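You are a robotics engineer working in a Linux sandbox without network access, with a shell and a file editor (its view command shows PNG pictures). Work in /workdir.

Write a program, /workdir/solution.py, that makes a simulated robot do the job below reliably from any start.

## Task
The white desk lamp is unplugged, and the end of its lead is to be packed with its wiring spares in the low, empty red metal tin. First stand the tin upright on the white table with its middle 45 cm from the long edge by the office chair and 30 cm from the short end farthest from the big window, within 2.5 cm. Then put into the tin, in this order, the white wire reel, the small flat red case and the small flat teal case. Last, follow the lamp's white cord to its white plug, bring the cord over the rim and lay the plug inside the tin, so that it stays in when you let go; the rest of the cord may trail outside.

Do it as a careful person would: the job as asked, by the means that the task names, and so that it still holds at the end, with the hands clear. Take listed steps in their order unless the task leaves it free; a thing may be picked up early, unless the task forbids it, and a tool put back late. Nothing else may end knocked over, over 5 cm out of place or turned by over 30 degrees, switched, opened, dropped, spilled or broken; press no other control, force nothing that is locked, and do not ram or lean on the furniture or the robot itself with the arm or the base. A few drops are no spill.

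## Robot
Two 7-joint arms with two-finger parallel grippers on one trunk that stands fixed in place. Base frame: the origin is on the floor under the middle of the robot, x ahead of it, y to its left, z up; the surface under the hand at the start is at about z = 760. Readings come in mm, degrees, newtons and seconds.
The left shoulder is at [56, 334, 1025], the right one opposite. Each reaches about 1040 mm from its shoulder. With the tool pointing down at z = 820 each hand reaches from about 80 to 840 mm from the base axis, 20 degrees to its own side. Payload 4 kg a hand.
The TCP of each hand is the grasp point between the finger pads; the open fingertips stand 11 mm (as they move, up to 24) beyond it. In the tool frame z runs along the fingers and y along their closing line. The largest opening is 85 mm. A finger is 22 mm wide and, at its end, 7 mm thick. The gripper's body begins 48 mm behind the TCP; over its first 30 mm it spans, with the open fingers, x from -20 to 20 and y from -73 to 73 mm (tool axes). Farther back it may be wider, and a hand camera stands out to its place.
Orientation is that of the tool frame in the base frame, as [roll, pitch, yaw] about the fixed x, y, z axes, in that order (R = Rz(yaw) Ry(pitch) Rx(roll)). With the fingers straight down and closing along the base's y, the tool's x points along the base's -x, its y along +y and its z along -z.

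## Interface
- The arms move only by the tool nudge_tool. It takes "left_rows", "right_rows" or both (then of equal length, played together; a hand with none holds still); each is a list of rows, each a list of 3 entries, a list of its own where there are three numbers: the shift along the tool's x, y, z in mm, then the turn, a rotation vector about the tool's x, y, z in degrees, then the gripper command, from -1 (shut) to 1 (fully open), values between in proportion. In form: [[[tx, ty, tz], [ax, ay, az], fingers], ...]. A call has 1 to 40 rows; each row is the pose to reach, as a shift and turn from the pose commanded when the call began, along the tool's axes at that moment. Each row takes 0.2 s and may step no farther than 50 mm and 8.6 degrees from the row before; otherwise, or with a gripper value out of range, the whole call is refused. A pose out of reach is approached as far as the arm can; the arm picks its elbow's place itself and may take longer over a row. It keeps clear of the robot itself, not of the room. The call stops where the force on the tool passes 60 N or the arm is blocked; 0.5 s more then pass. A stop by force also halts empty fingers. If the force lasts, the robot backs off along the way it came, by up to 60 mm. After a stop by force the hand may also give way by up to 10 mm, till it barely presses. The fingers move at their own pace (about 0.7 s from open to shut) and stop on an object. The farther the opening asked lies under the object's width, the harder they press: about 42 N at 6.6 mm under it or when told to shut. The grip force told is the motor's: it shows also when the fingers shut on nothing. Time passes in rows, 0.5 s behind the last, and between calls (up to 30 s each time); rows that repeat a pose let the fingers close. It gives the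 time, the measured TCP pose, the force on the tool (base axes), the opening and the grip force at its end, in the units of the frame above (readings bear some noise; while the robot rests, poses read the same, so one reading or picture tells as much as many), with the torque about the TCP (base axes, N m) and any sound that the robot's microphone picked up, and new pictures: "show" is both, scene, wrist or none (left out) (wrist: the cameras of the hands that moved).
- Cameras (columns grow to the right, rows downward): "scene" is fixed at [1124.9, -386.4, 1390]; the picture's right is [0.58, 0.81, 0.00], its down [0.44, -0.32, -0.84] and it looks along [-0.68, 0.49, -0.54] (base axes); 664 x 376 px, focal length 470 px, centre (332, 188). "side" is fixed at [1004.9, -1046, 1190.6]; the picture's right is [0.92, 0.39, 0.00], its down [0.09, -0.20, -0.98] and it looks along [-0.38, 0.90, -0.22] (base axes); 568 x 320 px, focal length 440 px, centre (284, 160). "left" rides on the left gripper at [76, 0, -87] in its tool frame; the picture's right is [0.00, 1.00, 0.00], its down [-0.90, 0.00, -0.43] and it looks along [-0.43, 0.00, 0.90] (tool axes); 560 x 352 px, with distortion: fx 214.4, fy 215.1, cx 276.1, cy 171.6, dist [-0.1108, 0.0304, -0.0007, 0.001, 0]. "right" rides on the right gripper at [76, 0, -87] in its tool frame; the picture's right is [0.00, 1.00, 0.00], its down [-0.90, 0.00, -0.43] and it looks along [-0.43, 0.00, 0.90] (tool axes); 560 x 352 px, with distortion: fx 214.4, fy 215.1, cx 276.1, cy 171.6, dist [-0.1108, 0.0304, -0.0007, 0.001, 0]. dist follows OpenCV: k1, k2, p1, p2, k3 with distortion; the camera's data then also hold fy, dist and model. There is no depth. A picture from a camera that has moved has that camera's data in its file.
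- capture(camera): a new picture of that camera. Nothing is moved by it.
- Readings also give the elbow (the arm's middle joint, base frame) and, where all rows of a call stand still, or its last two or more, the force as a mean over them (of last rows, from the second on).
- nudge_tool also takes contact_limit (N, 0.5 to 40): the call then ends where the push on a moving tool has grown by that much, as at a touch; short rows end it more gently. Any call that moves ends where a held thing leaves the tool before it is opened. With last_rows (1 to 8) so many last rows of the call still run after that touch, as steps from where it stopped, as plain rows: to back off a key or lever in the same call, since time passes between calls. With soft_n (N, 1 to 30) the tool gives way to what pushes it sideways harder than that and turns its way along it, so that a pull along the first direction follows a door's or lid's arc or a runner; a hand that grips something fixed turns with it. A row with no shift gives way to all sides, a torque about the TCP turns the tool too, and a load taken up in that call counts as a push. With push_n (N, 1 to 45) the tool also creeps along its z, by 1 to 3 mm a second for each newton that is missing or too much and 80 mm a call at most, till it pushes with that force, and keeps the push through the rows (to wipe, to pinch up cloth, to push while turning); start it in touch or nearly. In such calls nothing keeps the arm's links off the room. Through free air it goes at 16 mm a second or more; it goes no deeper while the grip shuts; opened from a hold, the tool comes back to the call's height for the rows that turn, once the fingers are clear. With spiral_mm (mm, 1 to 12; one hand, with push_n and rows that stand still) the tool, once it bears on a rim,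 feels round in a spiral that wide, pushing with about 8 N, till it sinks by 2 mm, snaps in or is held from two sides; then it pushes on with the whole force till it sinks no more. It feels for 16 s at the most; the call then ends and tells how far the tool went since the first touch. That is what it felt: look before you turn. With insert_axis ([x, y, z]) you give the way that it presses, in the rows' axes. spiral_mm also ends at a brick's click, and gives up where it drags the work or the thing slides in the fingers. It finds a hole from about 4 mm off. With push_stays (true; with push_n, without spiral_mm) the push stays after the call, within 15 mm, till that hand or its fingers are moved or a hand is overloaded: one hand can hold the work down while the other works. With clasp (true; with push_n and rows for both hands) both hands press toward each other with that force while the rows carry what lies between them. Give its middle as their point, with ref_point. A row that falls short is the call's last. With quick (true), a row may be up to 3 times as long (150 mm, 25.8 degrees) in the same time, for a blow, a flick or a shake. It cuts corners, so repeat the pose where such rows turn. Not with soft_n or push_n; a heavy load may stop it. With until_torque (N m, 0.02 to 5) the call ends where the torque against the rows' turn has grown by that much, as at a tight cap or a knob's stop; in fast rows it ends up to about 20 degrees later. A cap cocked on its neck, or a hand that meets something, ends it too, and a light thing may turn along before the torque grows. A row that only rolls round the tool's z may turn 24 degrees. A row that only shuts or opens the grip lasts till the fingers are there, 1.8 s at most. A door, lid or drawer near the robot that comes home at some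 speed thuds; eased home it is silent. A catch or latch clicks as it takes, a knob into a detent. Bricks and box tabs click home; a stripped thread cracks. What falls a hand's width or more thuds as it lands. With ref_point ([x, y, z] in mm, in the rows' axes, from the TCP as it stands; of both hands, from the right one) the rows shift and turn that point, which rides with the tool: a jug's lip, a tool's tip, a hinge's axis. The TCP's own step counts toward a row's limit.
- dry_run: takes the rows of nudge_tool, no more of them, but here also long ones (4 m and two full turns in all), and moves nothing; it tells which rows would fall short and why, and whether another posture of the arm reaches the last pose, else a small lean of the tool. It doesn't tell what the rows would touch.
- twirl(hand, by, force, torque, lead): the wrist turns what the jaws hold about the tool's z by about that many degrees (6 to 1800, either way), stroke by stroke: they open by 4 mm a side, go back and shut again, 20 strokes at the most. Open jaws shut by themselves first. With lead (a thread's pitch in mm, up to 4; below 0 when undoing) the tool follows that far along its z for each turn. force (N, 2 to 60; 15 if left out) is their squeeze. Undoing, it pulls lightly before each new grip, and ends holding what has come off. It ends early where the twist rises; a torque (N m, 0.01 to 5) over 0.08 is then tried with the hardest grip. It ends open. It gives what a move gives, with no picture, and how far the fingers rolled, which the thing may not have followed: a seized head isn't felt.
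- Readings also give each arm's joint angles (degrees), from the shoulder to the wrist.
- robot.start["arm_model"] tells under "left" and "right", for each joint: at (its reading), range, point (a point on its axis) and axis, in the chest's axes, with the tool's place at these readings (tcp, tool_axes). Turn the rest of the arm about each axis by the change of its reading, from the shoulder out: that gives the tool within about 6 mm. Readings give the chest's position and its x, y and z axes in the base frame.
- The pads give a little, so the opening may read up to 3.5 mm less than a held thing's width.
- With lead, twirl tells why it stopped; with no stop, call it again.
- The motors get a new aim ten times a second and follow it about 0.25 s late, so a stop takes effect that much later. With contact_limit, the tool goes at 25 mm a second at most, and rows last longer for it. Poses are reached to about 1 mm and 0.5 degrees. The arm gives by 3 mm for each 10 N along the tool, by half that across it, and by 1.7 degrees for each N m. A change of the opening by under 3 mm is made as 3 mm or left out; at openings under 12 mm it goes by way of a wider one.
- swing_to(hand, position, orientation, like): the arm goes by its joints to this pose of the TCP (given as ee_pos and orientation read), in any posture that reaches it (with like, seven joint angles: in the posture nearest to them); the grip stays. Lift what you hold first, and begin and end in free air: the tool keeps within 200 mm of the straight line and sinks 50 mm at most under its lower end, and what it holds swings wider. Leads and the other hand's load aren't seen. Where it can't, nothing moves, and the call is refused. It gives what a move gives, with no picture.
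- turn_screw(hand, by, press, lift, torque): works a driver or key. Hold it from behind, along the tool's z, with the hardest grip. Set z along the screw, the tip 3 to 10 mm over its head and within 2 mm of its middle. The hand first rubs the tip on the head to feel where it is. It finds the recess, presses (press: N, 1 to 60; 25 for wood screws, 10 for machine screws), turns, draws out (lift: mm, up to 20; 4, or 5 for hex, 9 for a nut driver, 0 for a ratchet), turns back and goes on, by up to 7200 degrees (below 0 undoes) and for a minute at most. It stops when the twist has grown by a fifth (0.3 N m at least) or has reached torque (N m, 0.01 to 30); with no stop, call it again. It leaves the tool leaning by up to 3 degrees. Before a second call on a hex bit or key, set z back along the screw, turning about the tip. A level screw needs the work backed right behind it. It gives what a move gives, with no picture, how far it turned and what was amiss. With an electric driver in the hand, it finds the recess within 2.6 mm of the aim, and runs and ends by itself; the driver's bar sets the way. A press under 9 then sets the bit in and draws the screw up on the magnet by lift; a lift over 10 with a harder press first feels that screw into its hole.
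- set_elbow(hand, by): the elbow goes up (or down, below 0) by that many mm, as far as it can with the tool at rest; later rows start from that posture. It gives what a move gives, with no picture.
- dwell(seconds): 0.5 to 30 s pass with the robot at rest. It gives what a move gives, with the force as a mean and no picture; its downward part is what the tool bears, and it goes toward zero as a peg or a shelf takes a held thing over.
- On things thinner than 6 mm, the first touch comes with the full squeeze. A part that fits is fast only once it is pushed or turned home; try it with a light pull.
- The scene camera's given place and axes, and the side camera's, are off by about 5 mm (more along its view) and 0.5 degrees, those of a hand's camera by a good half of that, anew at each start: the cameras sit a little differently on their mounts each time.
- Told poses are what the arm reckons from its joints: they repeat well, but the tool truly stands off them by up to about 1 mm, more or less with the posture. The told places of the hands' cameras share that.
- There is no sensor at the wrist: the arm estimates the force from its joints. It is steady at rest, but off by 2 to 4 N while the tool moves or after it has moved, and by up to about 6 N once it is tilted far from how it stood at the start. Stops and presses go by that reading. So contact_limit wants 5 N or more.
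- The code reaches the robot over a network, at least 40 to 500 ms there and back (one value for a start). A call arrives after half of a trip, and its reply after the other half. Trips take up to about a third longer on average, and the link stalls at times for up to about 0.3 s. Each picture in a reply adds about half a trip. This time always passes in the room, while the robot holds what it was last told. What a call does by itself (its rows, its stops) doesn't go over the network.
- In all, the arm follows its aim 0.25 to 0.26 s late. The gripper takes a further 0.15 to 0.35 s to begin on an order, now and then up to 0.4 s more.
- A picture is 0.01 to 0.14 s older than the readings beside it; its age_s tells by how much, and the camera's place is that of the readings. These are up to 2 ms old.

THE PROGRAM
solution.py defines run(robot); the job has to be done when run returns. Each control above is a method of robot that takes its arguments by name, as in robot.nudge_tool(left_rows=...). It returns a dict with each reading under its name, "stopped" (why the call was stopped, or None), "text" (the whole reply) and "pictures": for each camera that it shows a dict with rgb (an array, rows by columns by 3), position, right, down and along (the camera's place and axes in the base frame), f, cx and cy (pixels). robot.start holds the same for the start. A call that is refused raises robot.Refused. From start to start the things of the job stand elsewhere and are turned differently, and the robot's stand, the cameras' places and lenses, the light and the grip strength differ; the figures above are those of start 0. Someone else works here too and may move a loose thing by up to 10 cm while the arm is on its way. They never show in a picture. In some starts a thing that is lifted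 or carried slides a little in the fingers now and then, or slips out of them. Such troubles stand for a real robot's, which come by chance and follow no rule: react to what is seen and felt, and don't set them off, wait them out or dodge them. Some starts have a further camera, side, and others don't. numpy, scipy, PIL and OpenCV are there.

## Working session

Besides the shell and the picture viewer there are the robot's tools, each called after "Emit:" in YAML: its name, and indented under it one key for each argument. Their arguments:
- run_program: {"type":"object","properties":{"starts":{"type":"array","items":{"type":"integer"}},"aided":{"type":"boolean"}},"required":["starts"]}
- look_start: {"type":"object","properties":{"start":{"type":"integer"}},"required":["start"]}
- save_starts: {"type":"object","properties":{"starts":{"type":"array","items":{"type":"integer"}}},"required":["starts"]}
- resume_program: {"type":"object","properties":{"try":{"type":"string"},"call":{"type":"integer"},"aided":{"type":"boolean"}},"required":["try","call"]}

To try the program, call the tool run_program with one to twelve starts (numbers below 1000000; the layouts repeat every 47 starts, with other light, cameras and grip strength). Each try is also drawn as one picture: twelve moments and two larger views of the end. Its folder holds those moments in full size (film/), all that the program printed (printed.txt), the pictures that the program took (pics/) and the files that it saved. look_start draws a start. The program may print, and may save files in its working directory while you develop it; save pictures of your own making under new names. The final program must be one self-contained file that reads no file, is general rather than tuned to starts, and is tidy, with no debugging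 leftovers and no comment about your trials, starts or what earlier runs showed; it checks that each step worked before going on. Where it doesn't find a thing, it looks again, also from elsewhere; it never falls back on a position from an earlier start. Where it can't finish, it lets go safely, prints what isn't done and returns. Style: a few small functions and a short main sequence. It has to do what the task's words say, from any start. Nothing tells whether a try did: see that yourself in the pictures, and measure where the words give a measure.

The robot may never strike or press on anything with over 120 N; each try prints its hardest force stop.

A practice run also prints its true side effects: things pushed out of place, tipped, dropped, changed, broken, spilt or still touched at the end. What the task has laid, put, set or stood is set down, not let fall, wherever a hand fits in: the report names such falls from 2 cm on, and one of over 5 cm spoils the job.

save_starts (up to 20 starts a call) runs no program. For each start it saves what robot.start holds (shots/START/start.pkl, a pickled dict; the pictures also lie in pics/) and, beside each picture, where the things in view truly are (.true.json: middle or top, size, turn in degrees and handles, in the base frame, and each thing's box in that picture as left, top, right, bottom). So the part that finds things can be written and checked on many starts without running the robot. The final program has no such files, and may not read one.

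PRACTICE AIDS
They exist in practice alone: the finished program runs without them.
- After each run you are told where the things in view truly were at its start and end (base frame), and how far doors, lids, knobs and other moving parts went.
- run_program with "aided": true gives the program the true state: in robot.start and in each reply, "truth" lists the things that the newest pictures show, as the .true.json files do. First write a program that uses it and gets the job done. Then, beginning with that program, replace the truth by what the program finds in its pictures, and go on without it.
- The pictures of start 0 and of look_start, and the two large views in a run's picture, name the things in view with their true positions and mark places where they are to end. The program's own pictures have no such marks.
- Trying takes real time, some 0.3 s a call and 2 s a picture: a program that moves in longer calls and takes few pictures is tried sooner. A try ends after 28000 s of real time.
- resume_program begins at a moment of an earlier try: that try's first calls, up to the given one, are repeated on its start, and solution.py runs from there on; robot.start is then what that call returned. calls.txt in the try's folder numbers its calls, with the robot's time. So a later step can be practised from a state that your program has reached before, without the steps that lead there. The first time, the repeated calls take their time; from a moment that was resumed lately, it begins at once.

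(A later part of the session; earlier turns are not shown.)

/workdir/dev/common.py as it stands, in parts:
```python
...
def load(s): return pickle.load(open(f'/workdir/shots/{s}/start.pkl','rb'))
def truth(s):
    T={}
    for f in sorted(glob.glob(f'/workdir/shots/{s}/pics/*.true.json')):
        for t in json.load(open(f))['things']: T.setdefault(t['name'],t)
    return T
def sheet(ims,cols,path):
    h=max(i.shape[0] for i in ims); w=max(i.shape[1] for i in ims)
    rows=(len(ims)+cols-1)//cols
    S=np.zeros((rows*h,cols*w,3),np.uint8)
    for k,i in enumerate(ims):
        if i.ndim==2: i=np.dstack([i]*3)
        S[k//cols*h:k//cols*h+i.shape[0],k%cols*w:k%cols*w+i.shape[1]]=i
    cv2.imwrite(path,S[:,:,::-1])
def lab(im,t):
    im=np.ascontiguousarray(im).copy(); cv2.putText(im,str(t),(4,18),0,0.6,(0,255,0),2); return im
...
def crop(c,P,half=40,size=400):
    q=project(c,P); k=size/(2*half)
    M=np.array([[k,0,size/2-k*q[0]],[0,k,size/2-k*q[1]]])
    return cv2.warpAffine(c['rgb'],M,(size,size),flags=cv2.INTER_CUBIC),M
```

```bash
cd /workdir/runs; cut -c1-230 004_start5/notes.txt | sed 's/stopped in row/STOP/' | sed -n 1,92p
```

```text
0 pic ['scene', 'right', 'left', 'side'] _run_module_as_main>_run_code
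1 _run_module_as_main>_run_code>swing_home r t 7.0 [339.8, -439.5, 1099.5] [-180.0, -15.0, -0.1] F [0.6, -1.2, 1.0] w 85.2 0.0 [-7, -13, 17, 109, -2, 69, 24]  
2 _run_module_as_main>_run_code>swing_home l t 16.5 [430.1, 259.6, 1080.2] [180.0, -14.9, 0.1] F [-1.2, 1.9, -0.1] w 85.2 0.0 [-11, 0, -24, 103, 4, 63, -14]  
3 _run_module_as_main>_run_code>move l t 19.6 [479.2, 0.3, 1079.6] [179.8, -30.1, -34.9] F [-0.8, 0.5, 0.4] w 85.2 0.2 [10, 14, -36, 95, 18, 45, -18]  
4 pic ['left'] _run_module_as_main>_run_code
5 _run_code>pick>move l t 22.9 [662.2, 86.0, 879.5] [-170.4, -19.9, -21.5] F [0.0, 2.0, 0.5] w 85.2 0.0 [18, 44, -18, 80, 36, 44, -32]  
6 pic ['left'] _run_module_as_main>_run_code>pick
7 _run_code>pick>grip l t 25.8 [663.0, 86.0, 879.7] [-170.4, -19.9, -21.5] F [0.0, 1.6, 0.3] w 34.0 0.0 [18, 44, -18, 79, 36, 44, -32]  
8 _run_code>pick>move l t 26.8 [662.5, 85.3, 853.2] [-170.4, -19.6, -21.4] F [0.2, 0.5, 1.1] w 34.0 0.1 [18, 46, -16, 80, 37, 42, -34]  
9 pick>feel>move l t 29.0 [661.3, 85.8, 817.5] [-170.4, -19.5, -21.4] F [-0.5, 0.1, 0.8] w 34.0 0.0 [20, 49, -14, 82, 38, 37, -36]  
10 pic ['left'] _run_module_as_main>_run_code>pick
11 _run_code>pick>grip l t 31.1 [661.5, 85.4, 818.3] [-170.5, -19.5, -21.3] F [-0.7, 0.1, 1.0] w 6.0 34.9 [20, 49, -14, 82, 38, 37, -36]  
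12 _run_code>pick>move l t 32.7 [661.9, 85.7, 848.1] [-170.0, -20.1, -21.5] F [-1.0, 2.0, 0.1] w 6.0 34.5 [19, 46, -15, 82, 37, 40, -35]  
13 _run_code>pick>move l t 33.8 [661.7, 85.8, 900.0] [-170.5, -19.5, -21.4] F [0.0, 1.5, -1.3] w 6.0 34.7 [17, 43, -20, 78, 35, 48, -30]  
14 pic ['left'] _run_module_as_main>_run_code>pick
in hand tin [ -5.7 -42.8  33.1] want [ -4.4 -43.5  36.4] 2 -114.9
15 _run_module_as_main>_run_code>move l t 36.5 [798.5, 27.0, 839.1] [-170.4, -20.0, -22.3] F [-0.7, 0.5, 0.3] w 6.0 34.7 [22, 68, -19, 34, 32, 62, -17]  
16 pic ['left'] _run_module_as_main>_run_code
17 _run_code>feel>move l t 38.6 [797.1, 26.7, 818.5] [-170.3, -19.9, -22.3] F [-1.0, 1.1, 4.3] w 6.0 34.3 [22, 69, -18, 36, 33, 60, -18]  
18 _run_module_as_main>_run_code>grip l t 40.6 [796.9, 26.8, 818.5] [-170.4, -19.8, -22.3] F [-0.1, 1.1, -0.1] w 24.0 0.0 [22, 69, -18, 36, 32, 60, -18]  
19 _run_module_as_main>_run_code>move l t 42.5 [777.7, 25.2, 860.5] [-170.3, -19.9, -22.4] F [0.9, 1.7, -0.8] w 24.0 0.0 [22, 64, -18, 40, 32, 61, -19]  
20 pic ['left'] _run_module_as_main>_run_code
21 _run_module_as_main>_run_code>move l t 45.6 [520.9, 0.2, 1002.3] [179.9, -29.8, -35.0] F [0.2, 2.3, -1.1] w 24.0 0.1 [12, 22, -32, 99, 25, 34, -22]  
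22 pic ['left'] _run_module_as_main>_run_code
23 _run_code>pick>move l t 49.6 [579.1, -209.1, 859.2] [179.9, -20.2, -46.1] F [1.4, 1.5, 0.7] w 84.8 0.0 [35, 59, -29, 54, 31, 52, -16]  
24 pic ['left'] _run_module_as_main>_run_code>pick
25 _run_code>pick>grip l t 51.5 [578.6, -208.7, 858.8] [179.8, -20.1, -46.0] F [1.0, 1.4, 0.7] w 70.0 0.0 [35, 59, -29, 54, 31, 52, -16]  
26 _run_code>pick>move l t 52.6 [577.2, -208.9, 822.8] [179.8, -20.0, -46.0] F [-0.5, 1.1, -0.5] w 70.0 0.1 [35, 61, -28, 56, 32, 48, -17]  
27 pick>feel>move l t 54.8 [578.0, -208.4, 787.6] [-179.9, -19.9, -46.5] F [0.3, 2.1, 0.8] w 70.0 0.0 [36, 64, -26, 58, 33, 45, -18]  
28 pic ['left'] _run_module_as_main>_run_code>pick
29 _run_code>pick>grip l t 57.3 [578.0, -208.3, 788.1] [-179.9, -19.9, -46.5] F [0.3, 2.2, 0.7] w 48.0 36.1 [36, 64, -26, 58, 33, 45, -18]  
30 _run_code>pick>move l t 58.8 [578.7, -208.2, 818.7] [-179.9, -19.9, -46.5] F [0.6, 1.9, -2.1] w 48.0 35.7 [35, 61, -27, 56, 32, 48, -16]  
31 _run_code>pick>move l t 60.2 [577.0, -209.1, 900.2] [-180.0, -20.0, -46.0] F [0.1, 1.2, -0.5] w 48.0 35.8 [35, 57, -30, 51, 31, 58, -15]  
32 pic ['left'] _run_module_as_main>_run_code>pick
in hand reel [ 4.  -1.7 21.9] want [ 3.5  0.  20.6] 0 -178.8
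33 _run_module_as_main>_run_code>move l t 63.8 [821.2, 70.3, 870.1] [-180.0, -20.6, -18.8] F [0.8, 2.3, 3.2] w 48.0 35.7 [13, 67, -24, 31, 25, 64, -7]  
34 pic ['left'] _run_module_as_main>_run_code
35 _run_module_as_main>_run_code>move l t 65.1 [818.0, 68.4, 855.9] [179.9, -19.6, -19.4] F [0.4, 1.6, 0.5] w 48.0 35.8 [13, 69, -26, 30, 27, 64, -7]  
36 _run_code>feel>move l t 68.5 [819.1, 69.7, 805.2] [180.0, -20.0, -18.9] F [-0.7, 2.7, 0.9] w 48.0 35.6 [13, 71, -25, 35, 27, 57, -9] STOP 13 (left hand): the force on the tool changed by as much as was asked; the comm
37 pic ['left'] _run_module_as_main>_run_code
38 _run_module_as_main>_run_code>move l t 69.9 [818.9, 69.7, 807.4] [179.9, -20.0, -18.9] F [0.2, 2.5, -0.7] w 48.0 35.5 [13, 71, -25, 35, 27, 57, -9]  
39 _run_module_as_main>_run_code>grip l t 71.6 [819.1, 69.7, 807.3] [179.9, -20.0, -18.9] F [0.2, 2.5, -0.6] w 52.8 0.1 [13, 71, -25, 35, 27, 57, -9]  
40 _run_module_as_main>_run_code>move l t 73.8 [802.6, 74.7, 853.7] [179.9, -20.0, -18.9] F [1.8, -0.5, -0.4] w 52.8 0.0 [12, 65, -25, 40, 26, 58, -10]  
41 _run_module_as_main>_run_code>move l t 75.5 [802.4, 75.2, 883.1] [179.9, -20.0, -18.9] F [0.2, 0.3, 0.3] w 52.8 0.1 [12, 64, -25, 38, 26, 62, -9]  
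42 pic ['left'] _run_module_as_main>_run_code
43 _run_module_as_main>_run_code>move l t 78.6 [520.1, 0.1, 1000.5] [-179.9, -29.8, -35.2] F [0.5, 1.0, -0.1] w 52.8 0.0 [12, 22, -32, 99, 26, 34, -22]  
44 pic ['left'] _run_module_as_main>_run_code
45 _run_module_as_main>_run_code>move l t 82.1 [430.0, 259.1, 1080.5] [179.9, -14.9, 0.3] F [0.7, 2.0, 0.7] w 52.8 0.1 [-10, -1, -24, 103, 3, 63, -14]  
46 _run_module_as_main>_run_code>move r t 84.3 [520.1, -330.1, 1001.1] [180.0, -29.6, -0.2] F [0.7, 1.2, -0.8] w 85.2 0.0 [3, 6, 4, 117, -1, 27, 1]  
47 pic ['right'] _run_module_as_main>_run_code
48 _run_code>pick>move r t 88.2 [701.3, -104.1, 857.5] [179.5, -15.2, 62.4] F [-2.1, 0.0, 0.4] w 85.2 0.0 [8, 53, -15, 61, 2, 56, 46]  
49 pic ['right'] _run_module_as_main>_run_code>pick
50 _run_code>pick>grip r t 90.2 [701.0, -104.1, 857.3] [179.5, -15.2, 62.4] F [-2.5, 0.0, 0.6] w 72.4 0.0 [8, 53, -15, 61, 2, 56, 46]  
51 _run_code>pick>move r t 91.2 [701.9, -105.4, 822.4] [-179.9, -15.0, 61.8] F [-1.1, -1.1, -0.4] w 72.4 0.1 [8, 56, -15, 62, 2, 52, 46]  
52 pick>feel>move r t 93.6 [701.2, -104.3, 786.0] [-179.8, -15.0, 62.3] F [1.3, -1.1, 2.3] w 72.0 0.0 [8, 59, -15, 63, 2, 48, 47]  
53 pic ['right'] _run_module_as_main>_run_code>pick
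54 _run_code>pick>grip r t 96.2 [701.6, -104.2, 786.9] [180.0, -15.0, 62.3] F [1.8, -1.3, 4.7] w 50.0 35.3 [8, 59, -15, 63, 2, 48, 47]  
55 _run_code>pick>move r t 97.6 [700.3, -105.7, 816.5] [-179.9, -15.0, 61.8] F [-2.4, 2.0, 1.3] w 50.0 35.7 [8, 56, -15, 63, 2, 52, 46]  
56 _run_code>pick>move r t 99.1 [701.5, -104.9, 900.2] [-179.9, -15.0, 61.8] F [-0.5, -0.1, 3.3] w 50.0 35.7 [8, 51, -15, 57, 1, 62, 45]  
57 pic ['right'] _run_module_as_main>_run_code>pick
in hand red case [-0.5  0.4 19.7] want [ 0.4  0.  20.6] 0 -90.0
58 _run_module_as_main>_run_code>move r t 103.7 [455.9, -33.6, 799.7] [-180.0, -15.4, -35.0] F [0.4, 3.2, -0.1] w 50.0 35.7 [62, 43, 25, 100, -3, 37, -77]  
59 _run_code>feel>move r t 105.2 [455.1, -31.9, 786.9] [180.0, -14.9, -35.0] F [0.6, 0.6, 4.2] w 50.0 35.7 [62, 44, 24, 100, -3, 35, -76]  
60 _run_module_as_main>_run_code>grip r t 107.2 [455.0, -31.9, 786.9] [180.0, -14.9, -34.9] F [1.3, 1.0, -0.5] w 72.0 0.0 [62, 44, 24, 100, -3, 35, -76]  
61 _run_module_as_main>_run_code>move r t 108.9 [455.9, -32.7, 905.3] [-179.9, -14.9, -34.9] F [1.1, 1.0, -0.2] w 72.0 0.1 [64, 33, 27, 94, 0, 52, -76]  
62 pic ['right'] _run_module_as_main>_run_code
63 _run_module_as_main>_run_code>move r t 112.7 [339.8, -441.1, 1099.8] [-179.9, -15.1, -0.1] F [0.0, 0.4, 1.0] w 72.0 0.0 [49, -26, 48, 110, 21, 74, -5]  
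64 _run_code>pick>move l t 116.6 [447.2, -27.5, 855.8] [179.8, -20.0, -35.1] F [0.8, 2.1, 0.8] w 85.2 0.0 [28, 34, -23, 108, 39, 26, -43]  
65 pic ['left'] _run_module_as_main>_run_code>pick
66 _run_code>pick>grip l t 118.6 [447.3, -27.1, 856.2] [179.8, -20.0, -35.0] F [0.9, 2.2, 0.5] w 70.4 0.1 [28, 33, -23, 108, 39, 26, -43]  
67 _run_code>pick>move l t 119.7 [446.8, -25.9, 820.4] [-179.7, -20.0, -35.2] F [0.4, 1.9, 1.3] w 70.4 0.0 [33, 37, -17, 110, 43, 20, -48]  
68 pick>feel>move l t 121.9 [447.9, -27.7, 785.7] [179.9, -20.0, -35.0] F [0.6, 1.8, 0.2] w 70.4 0.0 [37, 40, -11, 111, 45, 14, -52]  
69 pic ['left'] _run_module_as_main>_run_code>pick
70 _run_code>pick>grip l t 124.4 [447.9, -28.0, 786.8] [179.8, -20.1, -35.0] F [1.3, 1.1, 3.2] w 0.0 27.5 [37, 40, -11, 111, 45, 14, -52]  
71 _run_code>pick>move l t 125.8 [447.3, -26.2, 815.3] [-179.6, -20.0, -35.2] F [2.2, 2.9, -0.4] w 0.0 26.9 [34, 37, -15, 110, 43, 19, -48]  
72 _run_code>pick>move l t 127.2 [448.0, -26.4, 901.0] [180.0, -20.0, -35.0] F [-0.6, 0.3, 0.1] w 0.0 27.5 [24, 30, -29, 104, 34, 33, -39]  
73 pic ['left'] _run_module_as_main>_run_code>pick
in hand red case [-76.9 -87.2 114.6] want [ 6.8  0.  22.8] 0 -91.0
74 _run_module_as_main>_run_code>move l t 130.8 [817.6, 71.4, 866.9] [-180.0, -20.1, -18.9] F [0.0, 0.9, 2.0] w 0.0 27.4 [13, 68, -27, 32, 28, 64, -8]  
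75 pic ['left'] _run_module_as_main>_run_code
76 _run_module_as_main>_run_code>move l t 132.1 [816.1, 69.8, 853.9] [180.0, -20.0, -18.8] F [0.7, 0.0, -1.7] w 0.0 28.2 [13, 68, -27, 33, 28, 62, -9]  
77 _run_code>feel>move l t 135.2 [816.9, 70.7, 811.5] [180.0, -19.9, -19.3] F [0.6, 2.7, -0.1] w 0.0 27.7 [12, 70, -26, 36, 28, 58, -9] STOP 10 (left hand): the force on the tool changed by as much as was asked; the comm
78 pic ['left'] _run_module_as_main>_run_code
79 _run_module_as_main>_run_code>move l t 136.6 [815.7, 70.6, 813.8] [179.9, -19.9, -19.3] F [0.4, 1.8, -1.0] w 0.0 26.6 [12, 70, -26, 36, 28, 57, -9]  
80 _run_module_as_main>_run_code>grip l t 138.5 [816.4, 70.1, 813.2] [180.0, -19.9, -19.3] F [0.3, 1.5, -1.5] w 55.6 0.1 [12, 70, -26, 36, 28, 58, -9]  
81 _run_module_as_main>_run_code>move l t 140.7 [800.2, 76.6, 860.5] [179.9, -19.9, -19.3] F [1.3, 2.6, -0.2] w 55.6 0.0 [11, 64, -26, 41, 27, 59, -10]  
82 _run_module_as_main>_run_code>move l t 141.8 [800.0, 76.6, 890.8] [180.0, -19.9, -19.4] F [0.5, 2.2, -0.5] w 55.6 0.1 [12, 63, -26, 38, 26, 63, -9]  
83 pic ['left'] _run_module_as_main>_run_code
84 _run_module_as_main>_run_code>move l t 144.8 [520.6, 0.2, 1000.4] [179.8, -29.9, -34.6] F [0.7, 2.3, -0.9] w 55.6 0.1 [12, 23, -33, 99, 26, 34, -23]  
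85 pic ['left'] _run_module_as_main>_run_code
86 _run_module_as_main>_run_code>move l t 147.5 [430.7, 259.2, 1079.8] [179.7, -14.9, -0.1] F [0.4, 2.1, 0.8] w 55.6 0.0 [-12, 0, -25, 103, 3, 63, -14]  
87 _run_module_as_main>_run_code>move r t 150.1 [519.9, -329.3, 998.2] [179.9, -29.7, -0.1] F [1.9, -0.4, -1.6] w 72.0 0.0 [57, 10, 66, 119, -25, 29, 25]  
```

View /workdir/runs/004_start2/film.png

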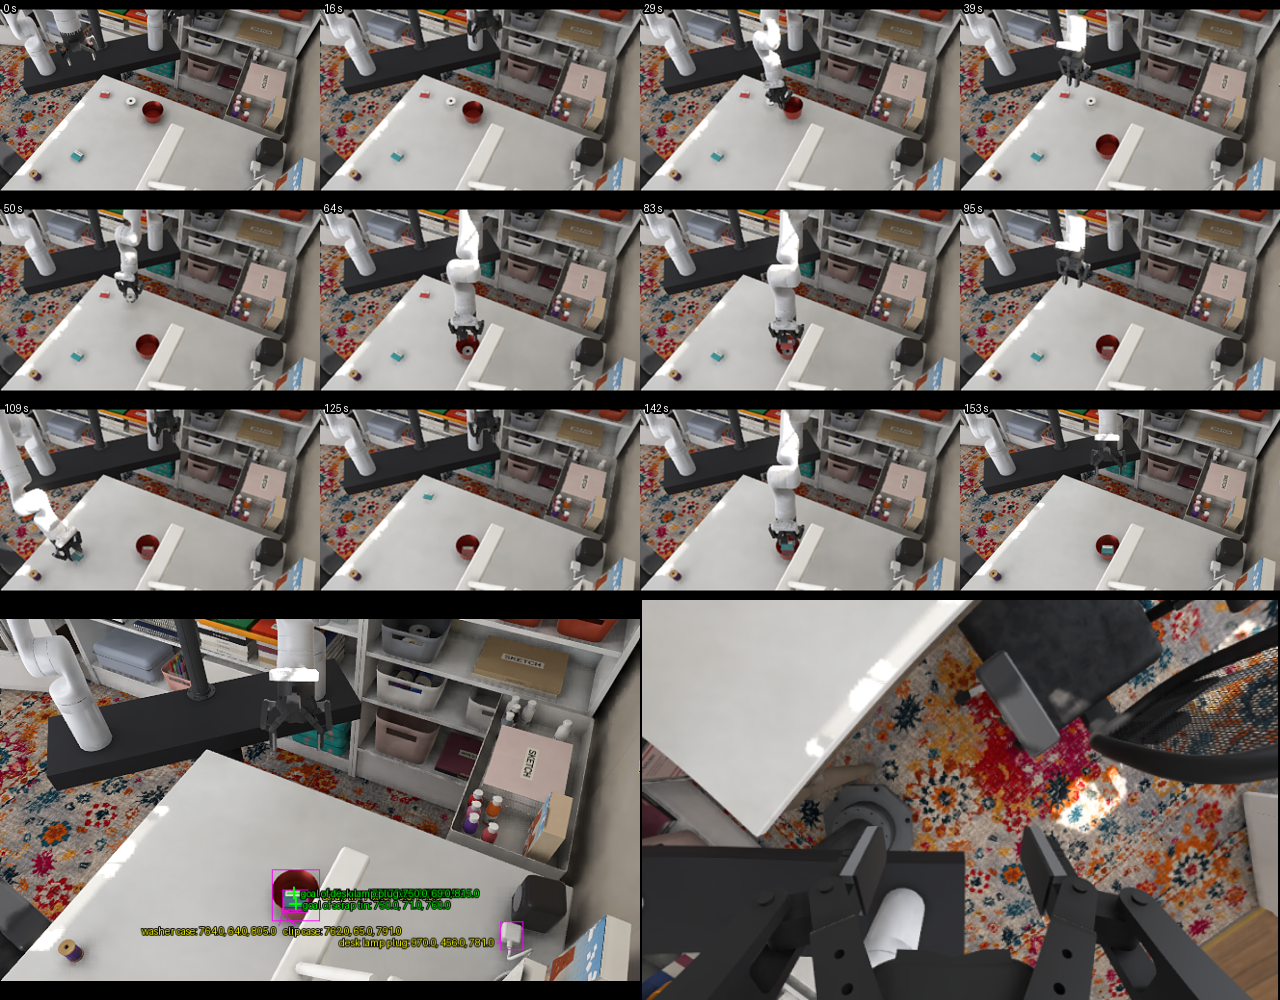

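```bash
cd /workdir/dev; cat > show3.py <<'E'
from common import *
import sys
L=pickle.load(open('../runs/004_start5/log.pkl','rb'))
for n,who,o in L:
    if n in(62,65,69,73): print(n,[(t['name'],t['centre']) for t in o['truth'] if 'clip' in t['name']], list(o))
L=pickle.load(open('../runs/004_start16/log.pkl','rb'))
ims=[lab(list(o['pictures'].values())[0]['rgb'],n) for n,who,o in L[1:]]
sheet(ims,5,'../tmp/a.png')
im=cv2.imread('../runs/004_start2/film.png'); cv2.imwrite('../tmp/b.png',cv2.resize(im[860:950,260:500],None,fx=4,fy=4,interpolation=cv2.INTER_CUBIC))
E
python3 show3.py
```

```text
62 [('clip case', [459.0, -35.0, 767.0])] ['stopped', 'text', 'taken', 'truth', 'pictures']
65 [('clip case', [459.0, -35.0, 767.0])] ['stopped', 'text', 'taken', 'truth', 'pictures']
69 [('clip case', [471.0, 64.0, 767.0])] ['stopped', 'text', 'taken', 'truth', 'pictures']
73 [('clip case', [471.0, 64.0, 767.0])] ['stopped', 'text', 'taken', 'truth', 'pictures']
```

View /workdir/tmp/a.png

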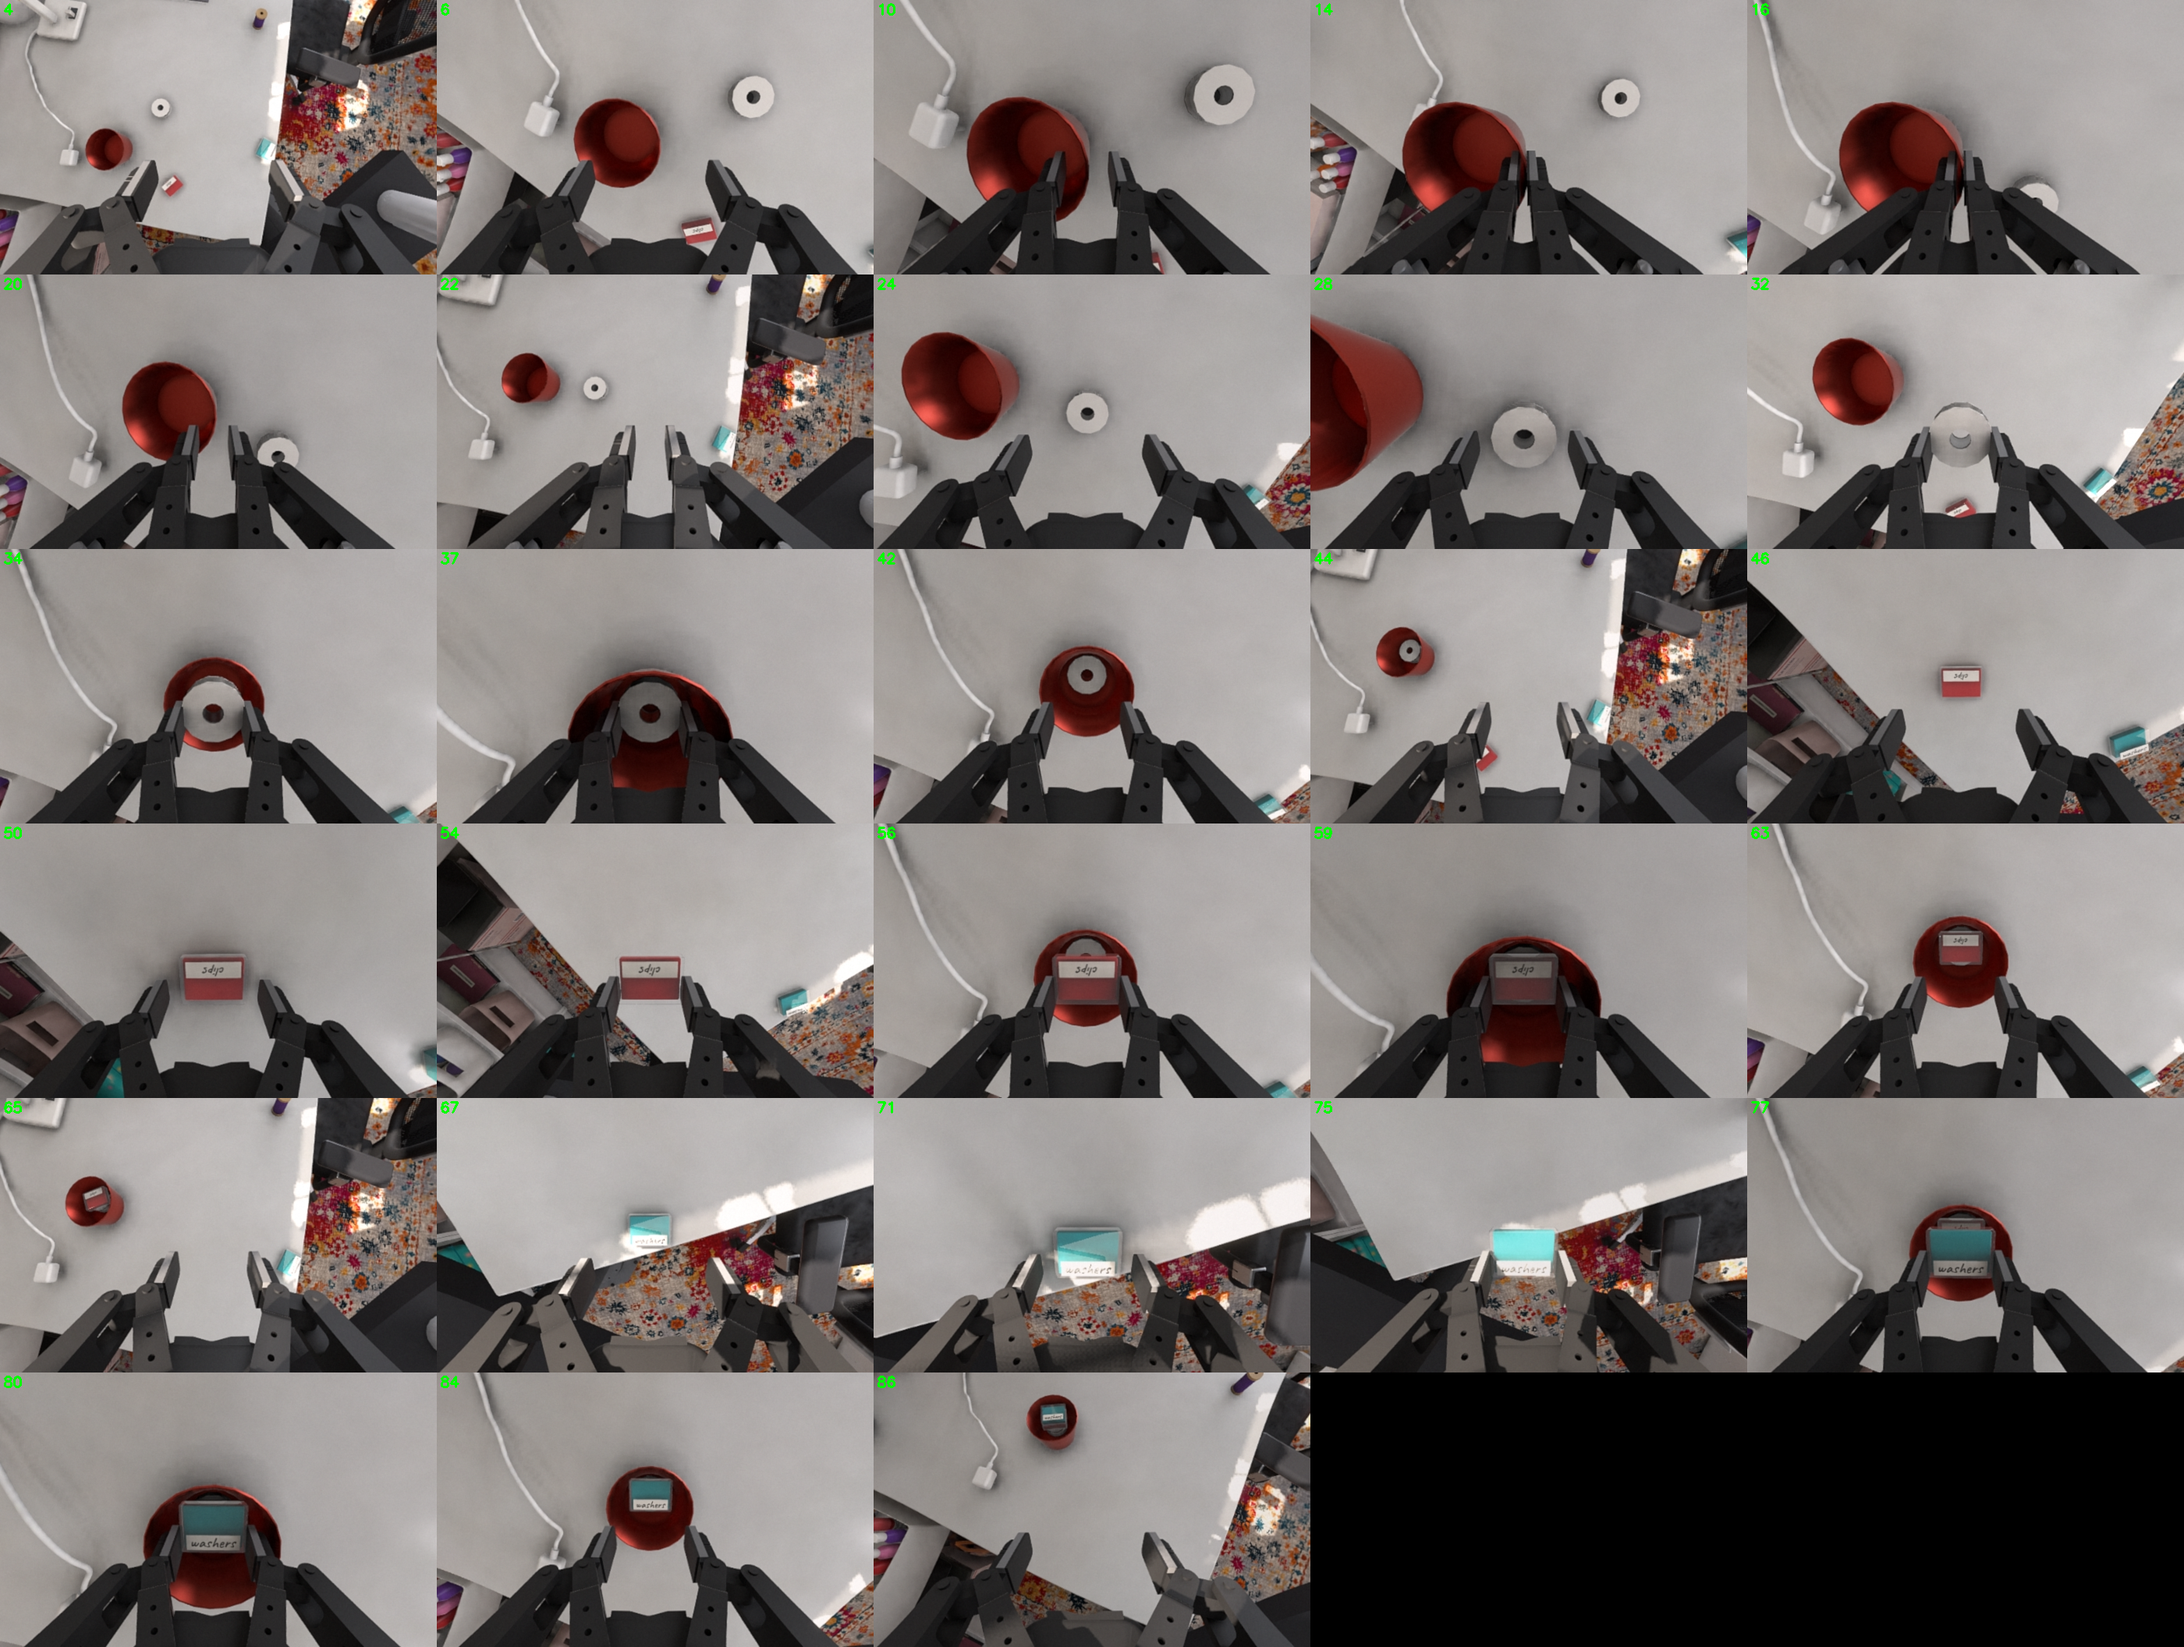

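View /workdir/tmp/b.png

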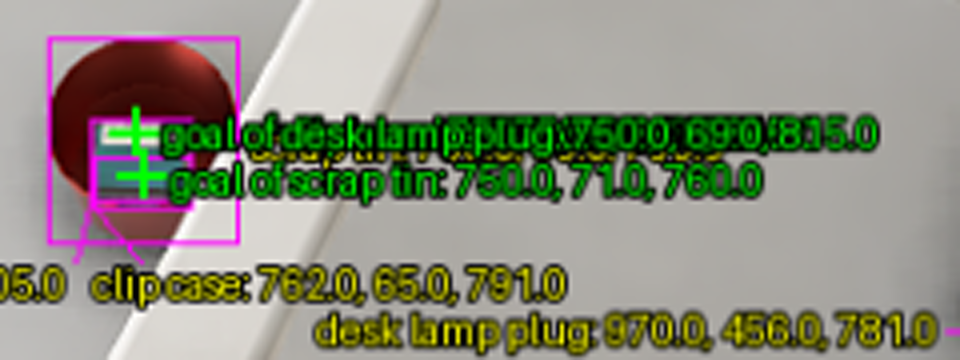

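```bash
cd /workdir/dev; cat > show4.py <<'E'
from common import *
ims=[]
for s in [0,1,3,6,10,14,2,9]:
    L=dict(pickle.load(open(f'../runs/003_start{s}/log.pkl','rb'))); T=truth(s)['desk lamp plug'];P=np.array(T['centre'])+[0,0,5]
    for t in ['p0','p1','p2','p3']:
        if t not in L: ims.append(np.zeros((250,250,3),np.uint8)); continue
        c=L[t]['pictures']['left']; im,M=crop(c,P,55*214/np.linalg.norm(P-c['position']),250)
        g=im.astype(float); lo,hi=np.percentile(g,[3,99.7]); lo=max(lo,hi-130); im=np.clip((g-lo)/(hi-lo)*255,0,255).astype(np.uint8)
        ims.append(lab(im,f"{s} {t} t{T['tilt']} {T['foot_top_z'][1]-760:.0f}"))
sheet(ims,8,'../tmp/a.png')
E
python3 show4.py
```

```text
(no output)
```

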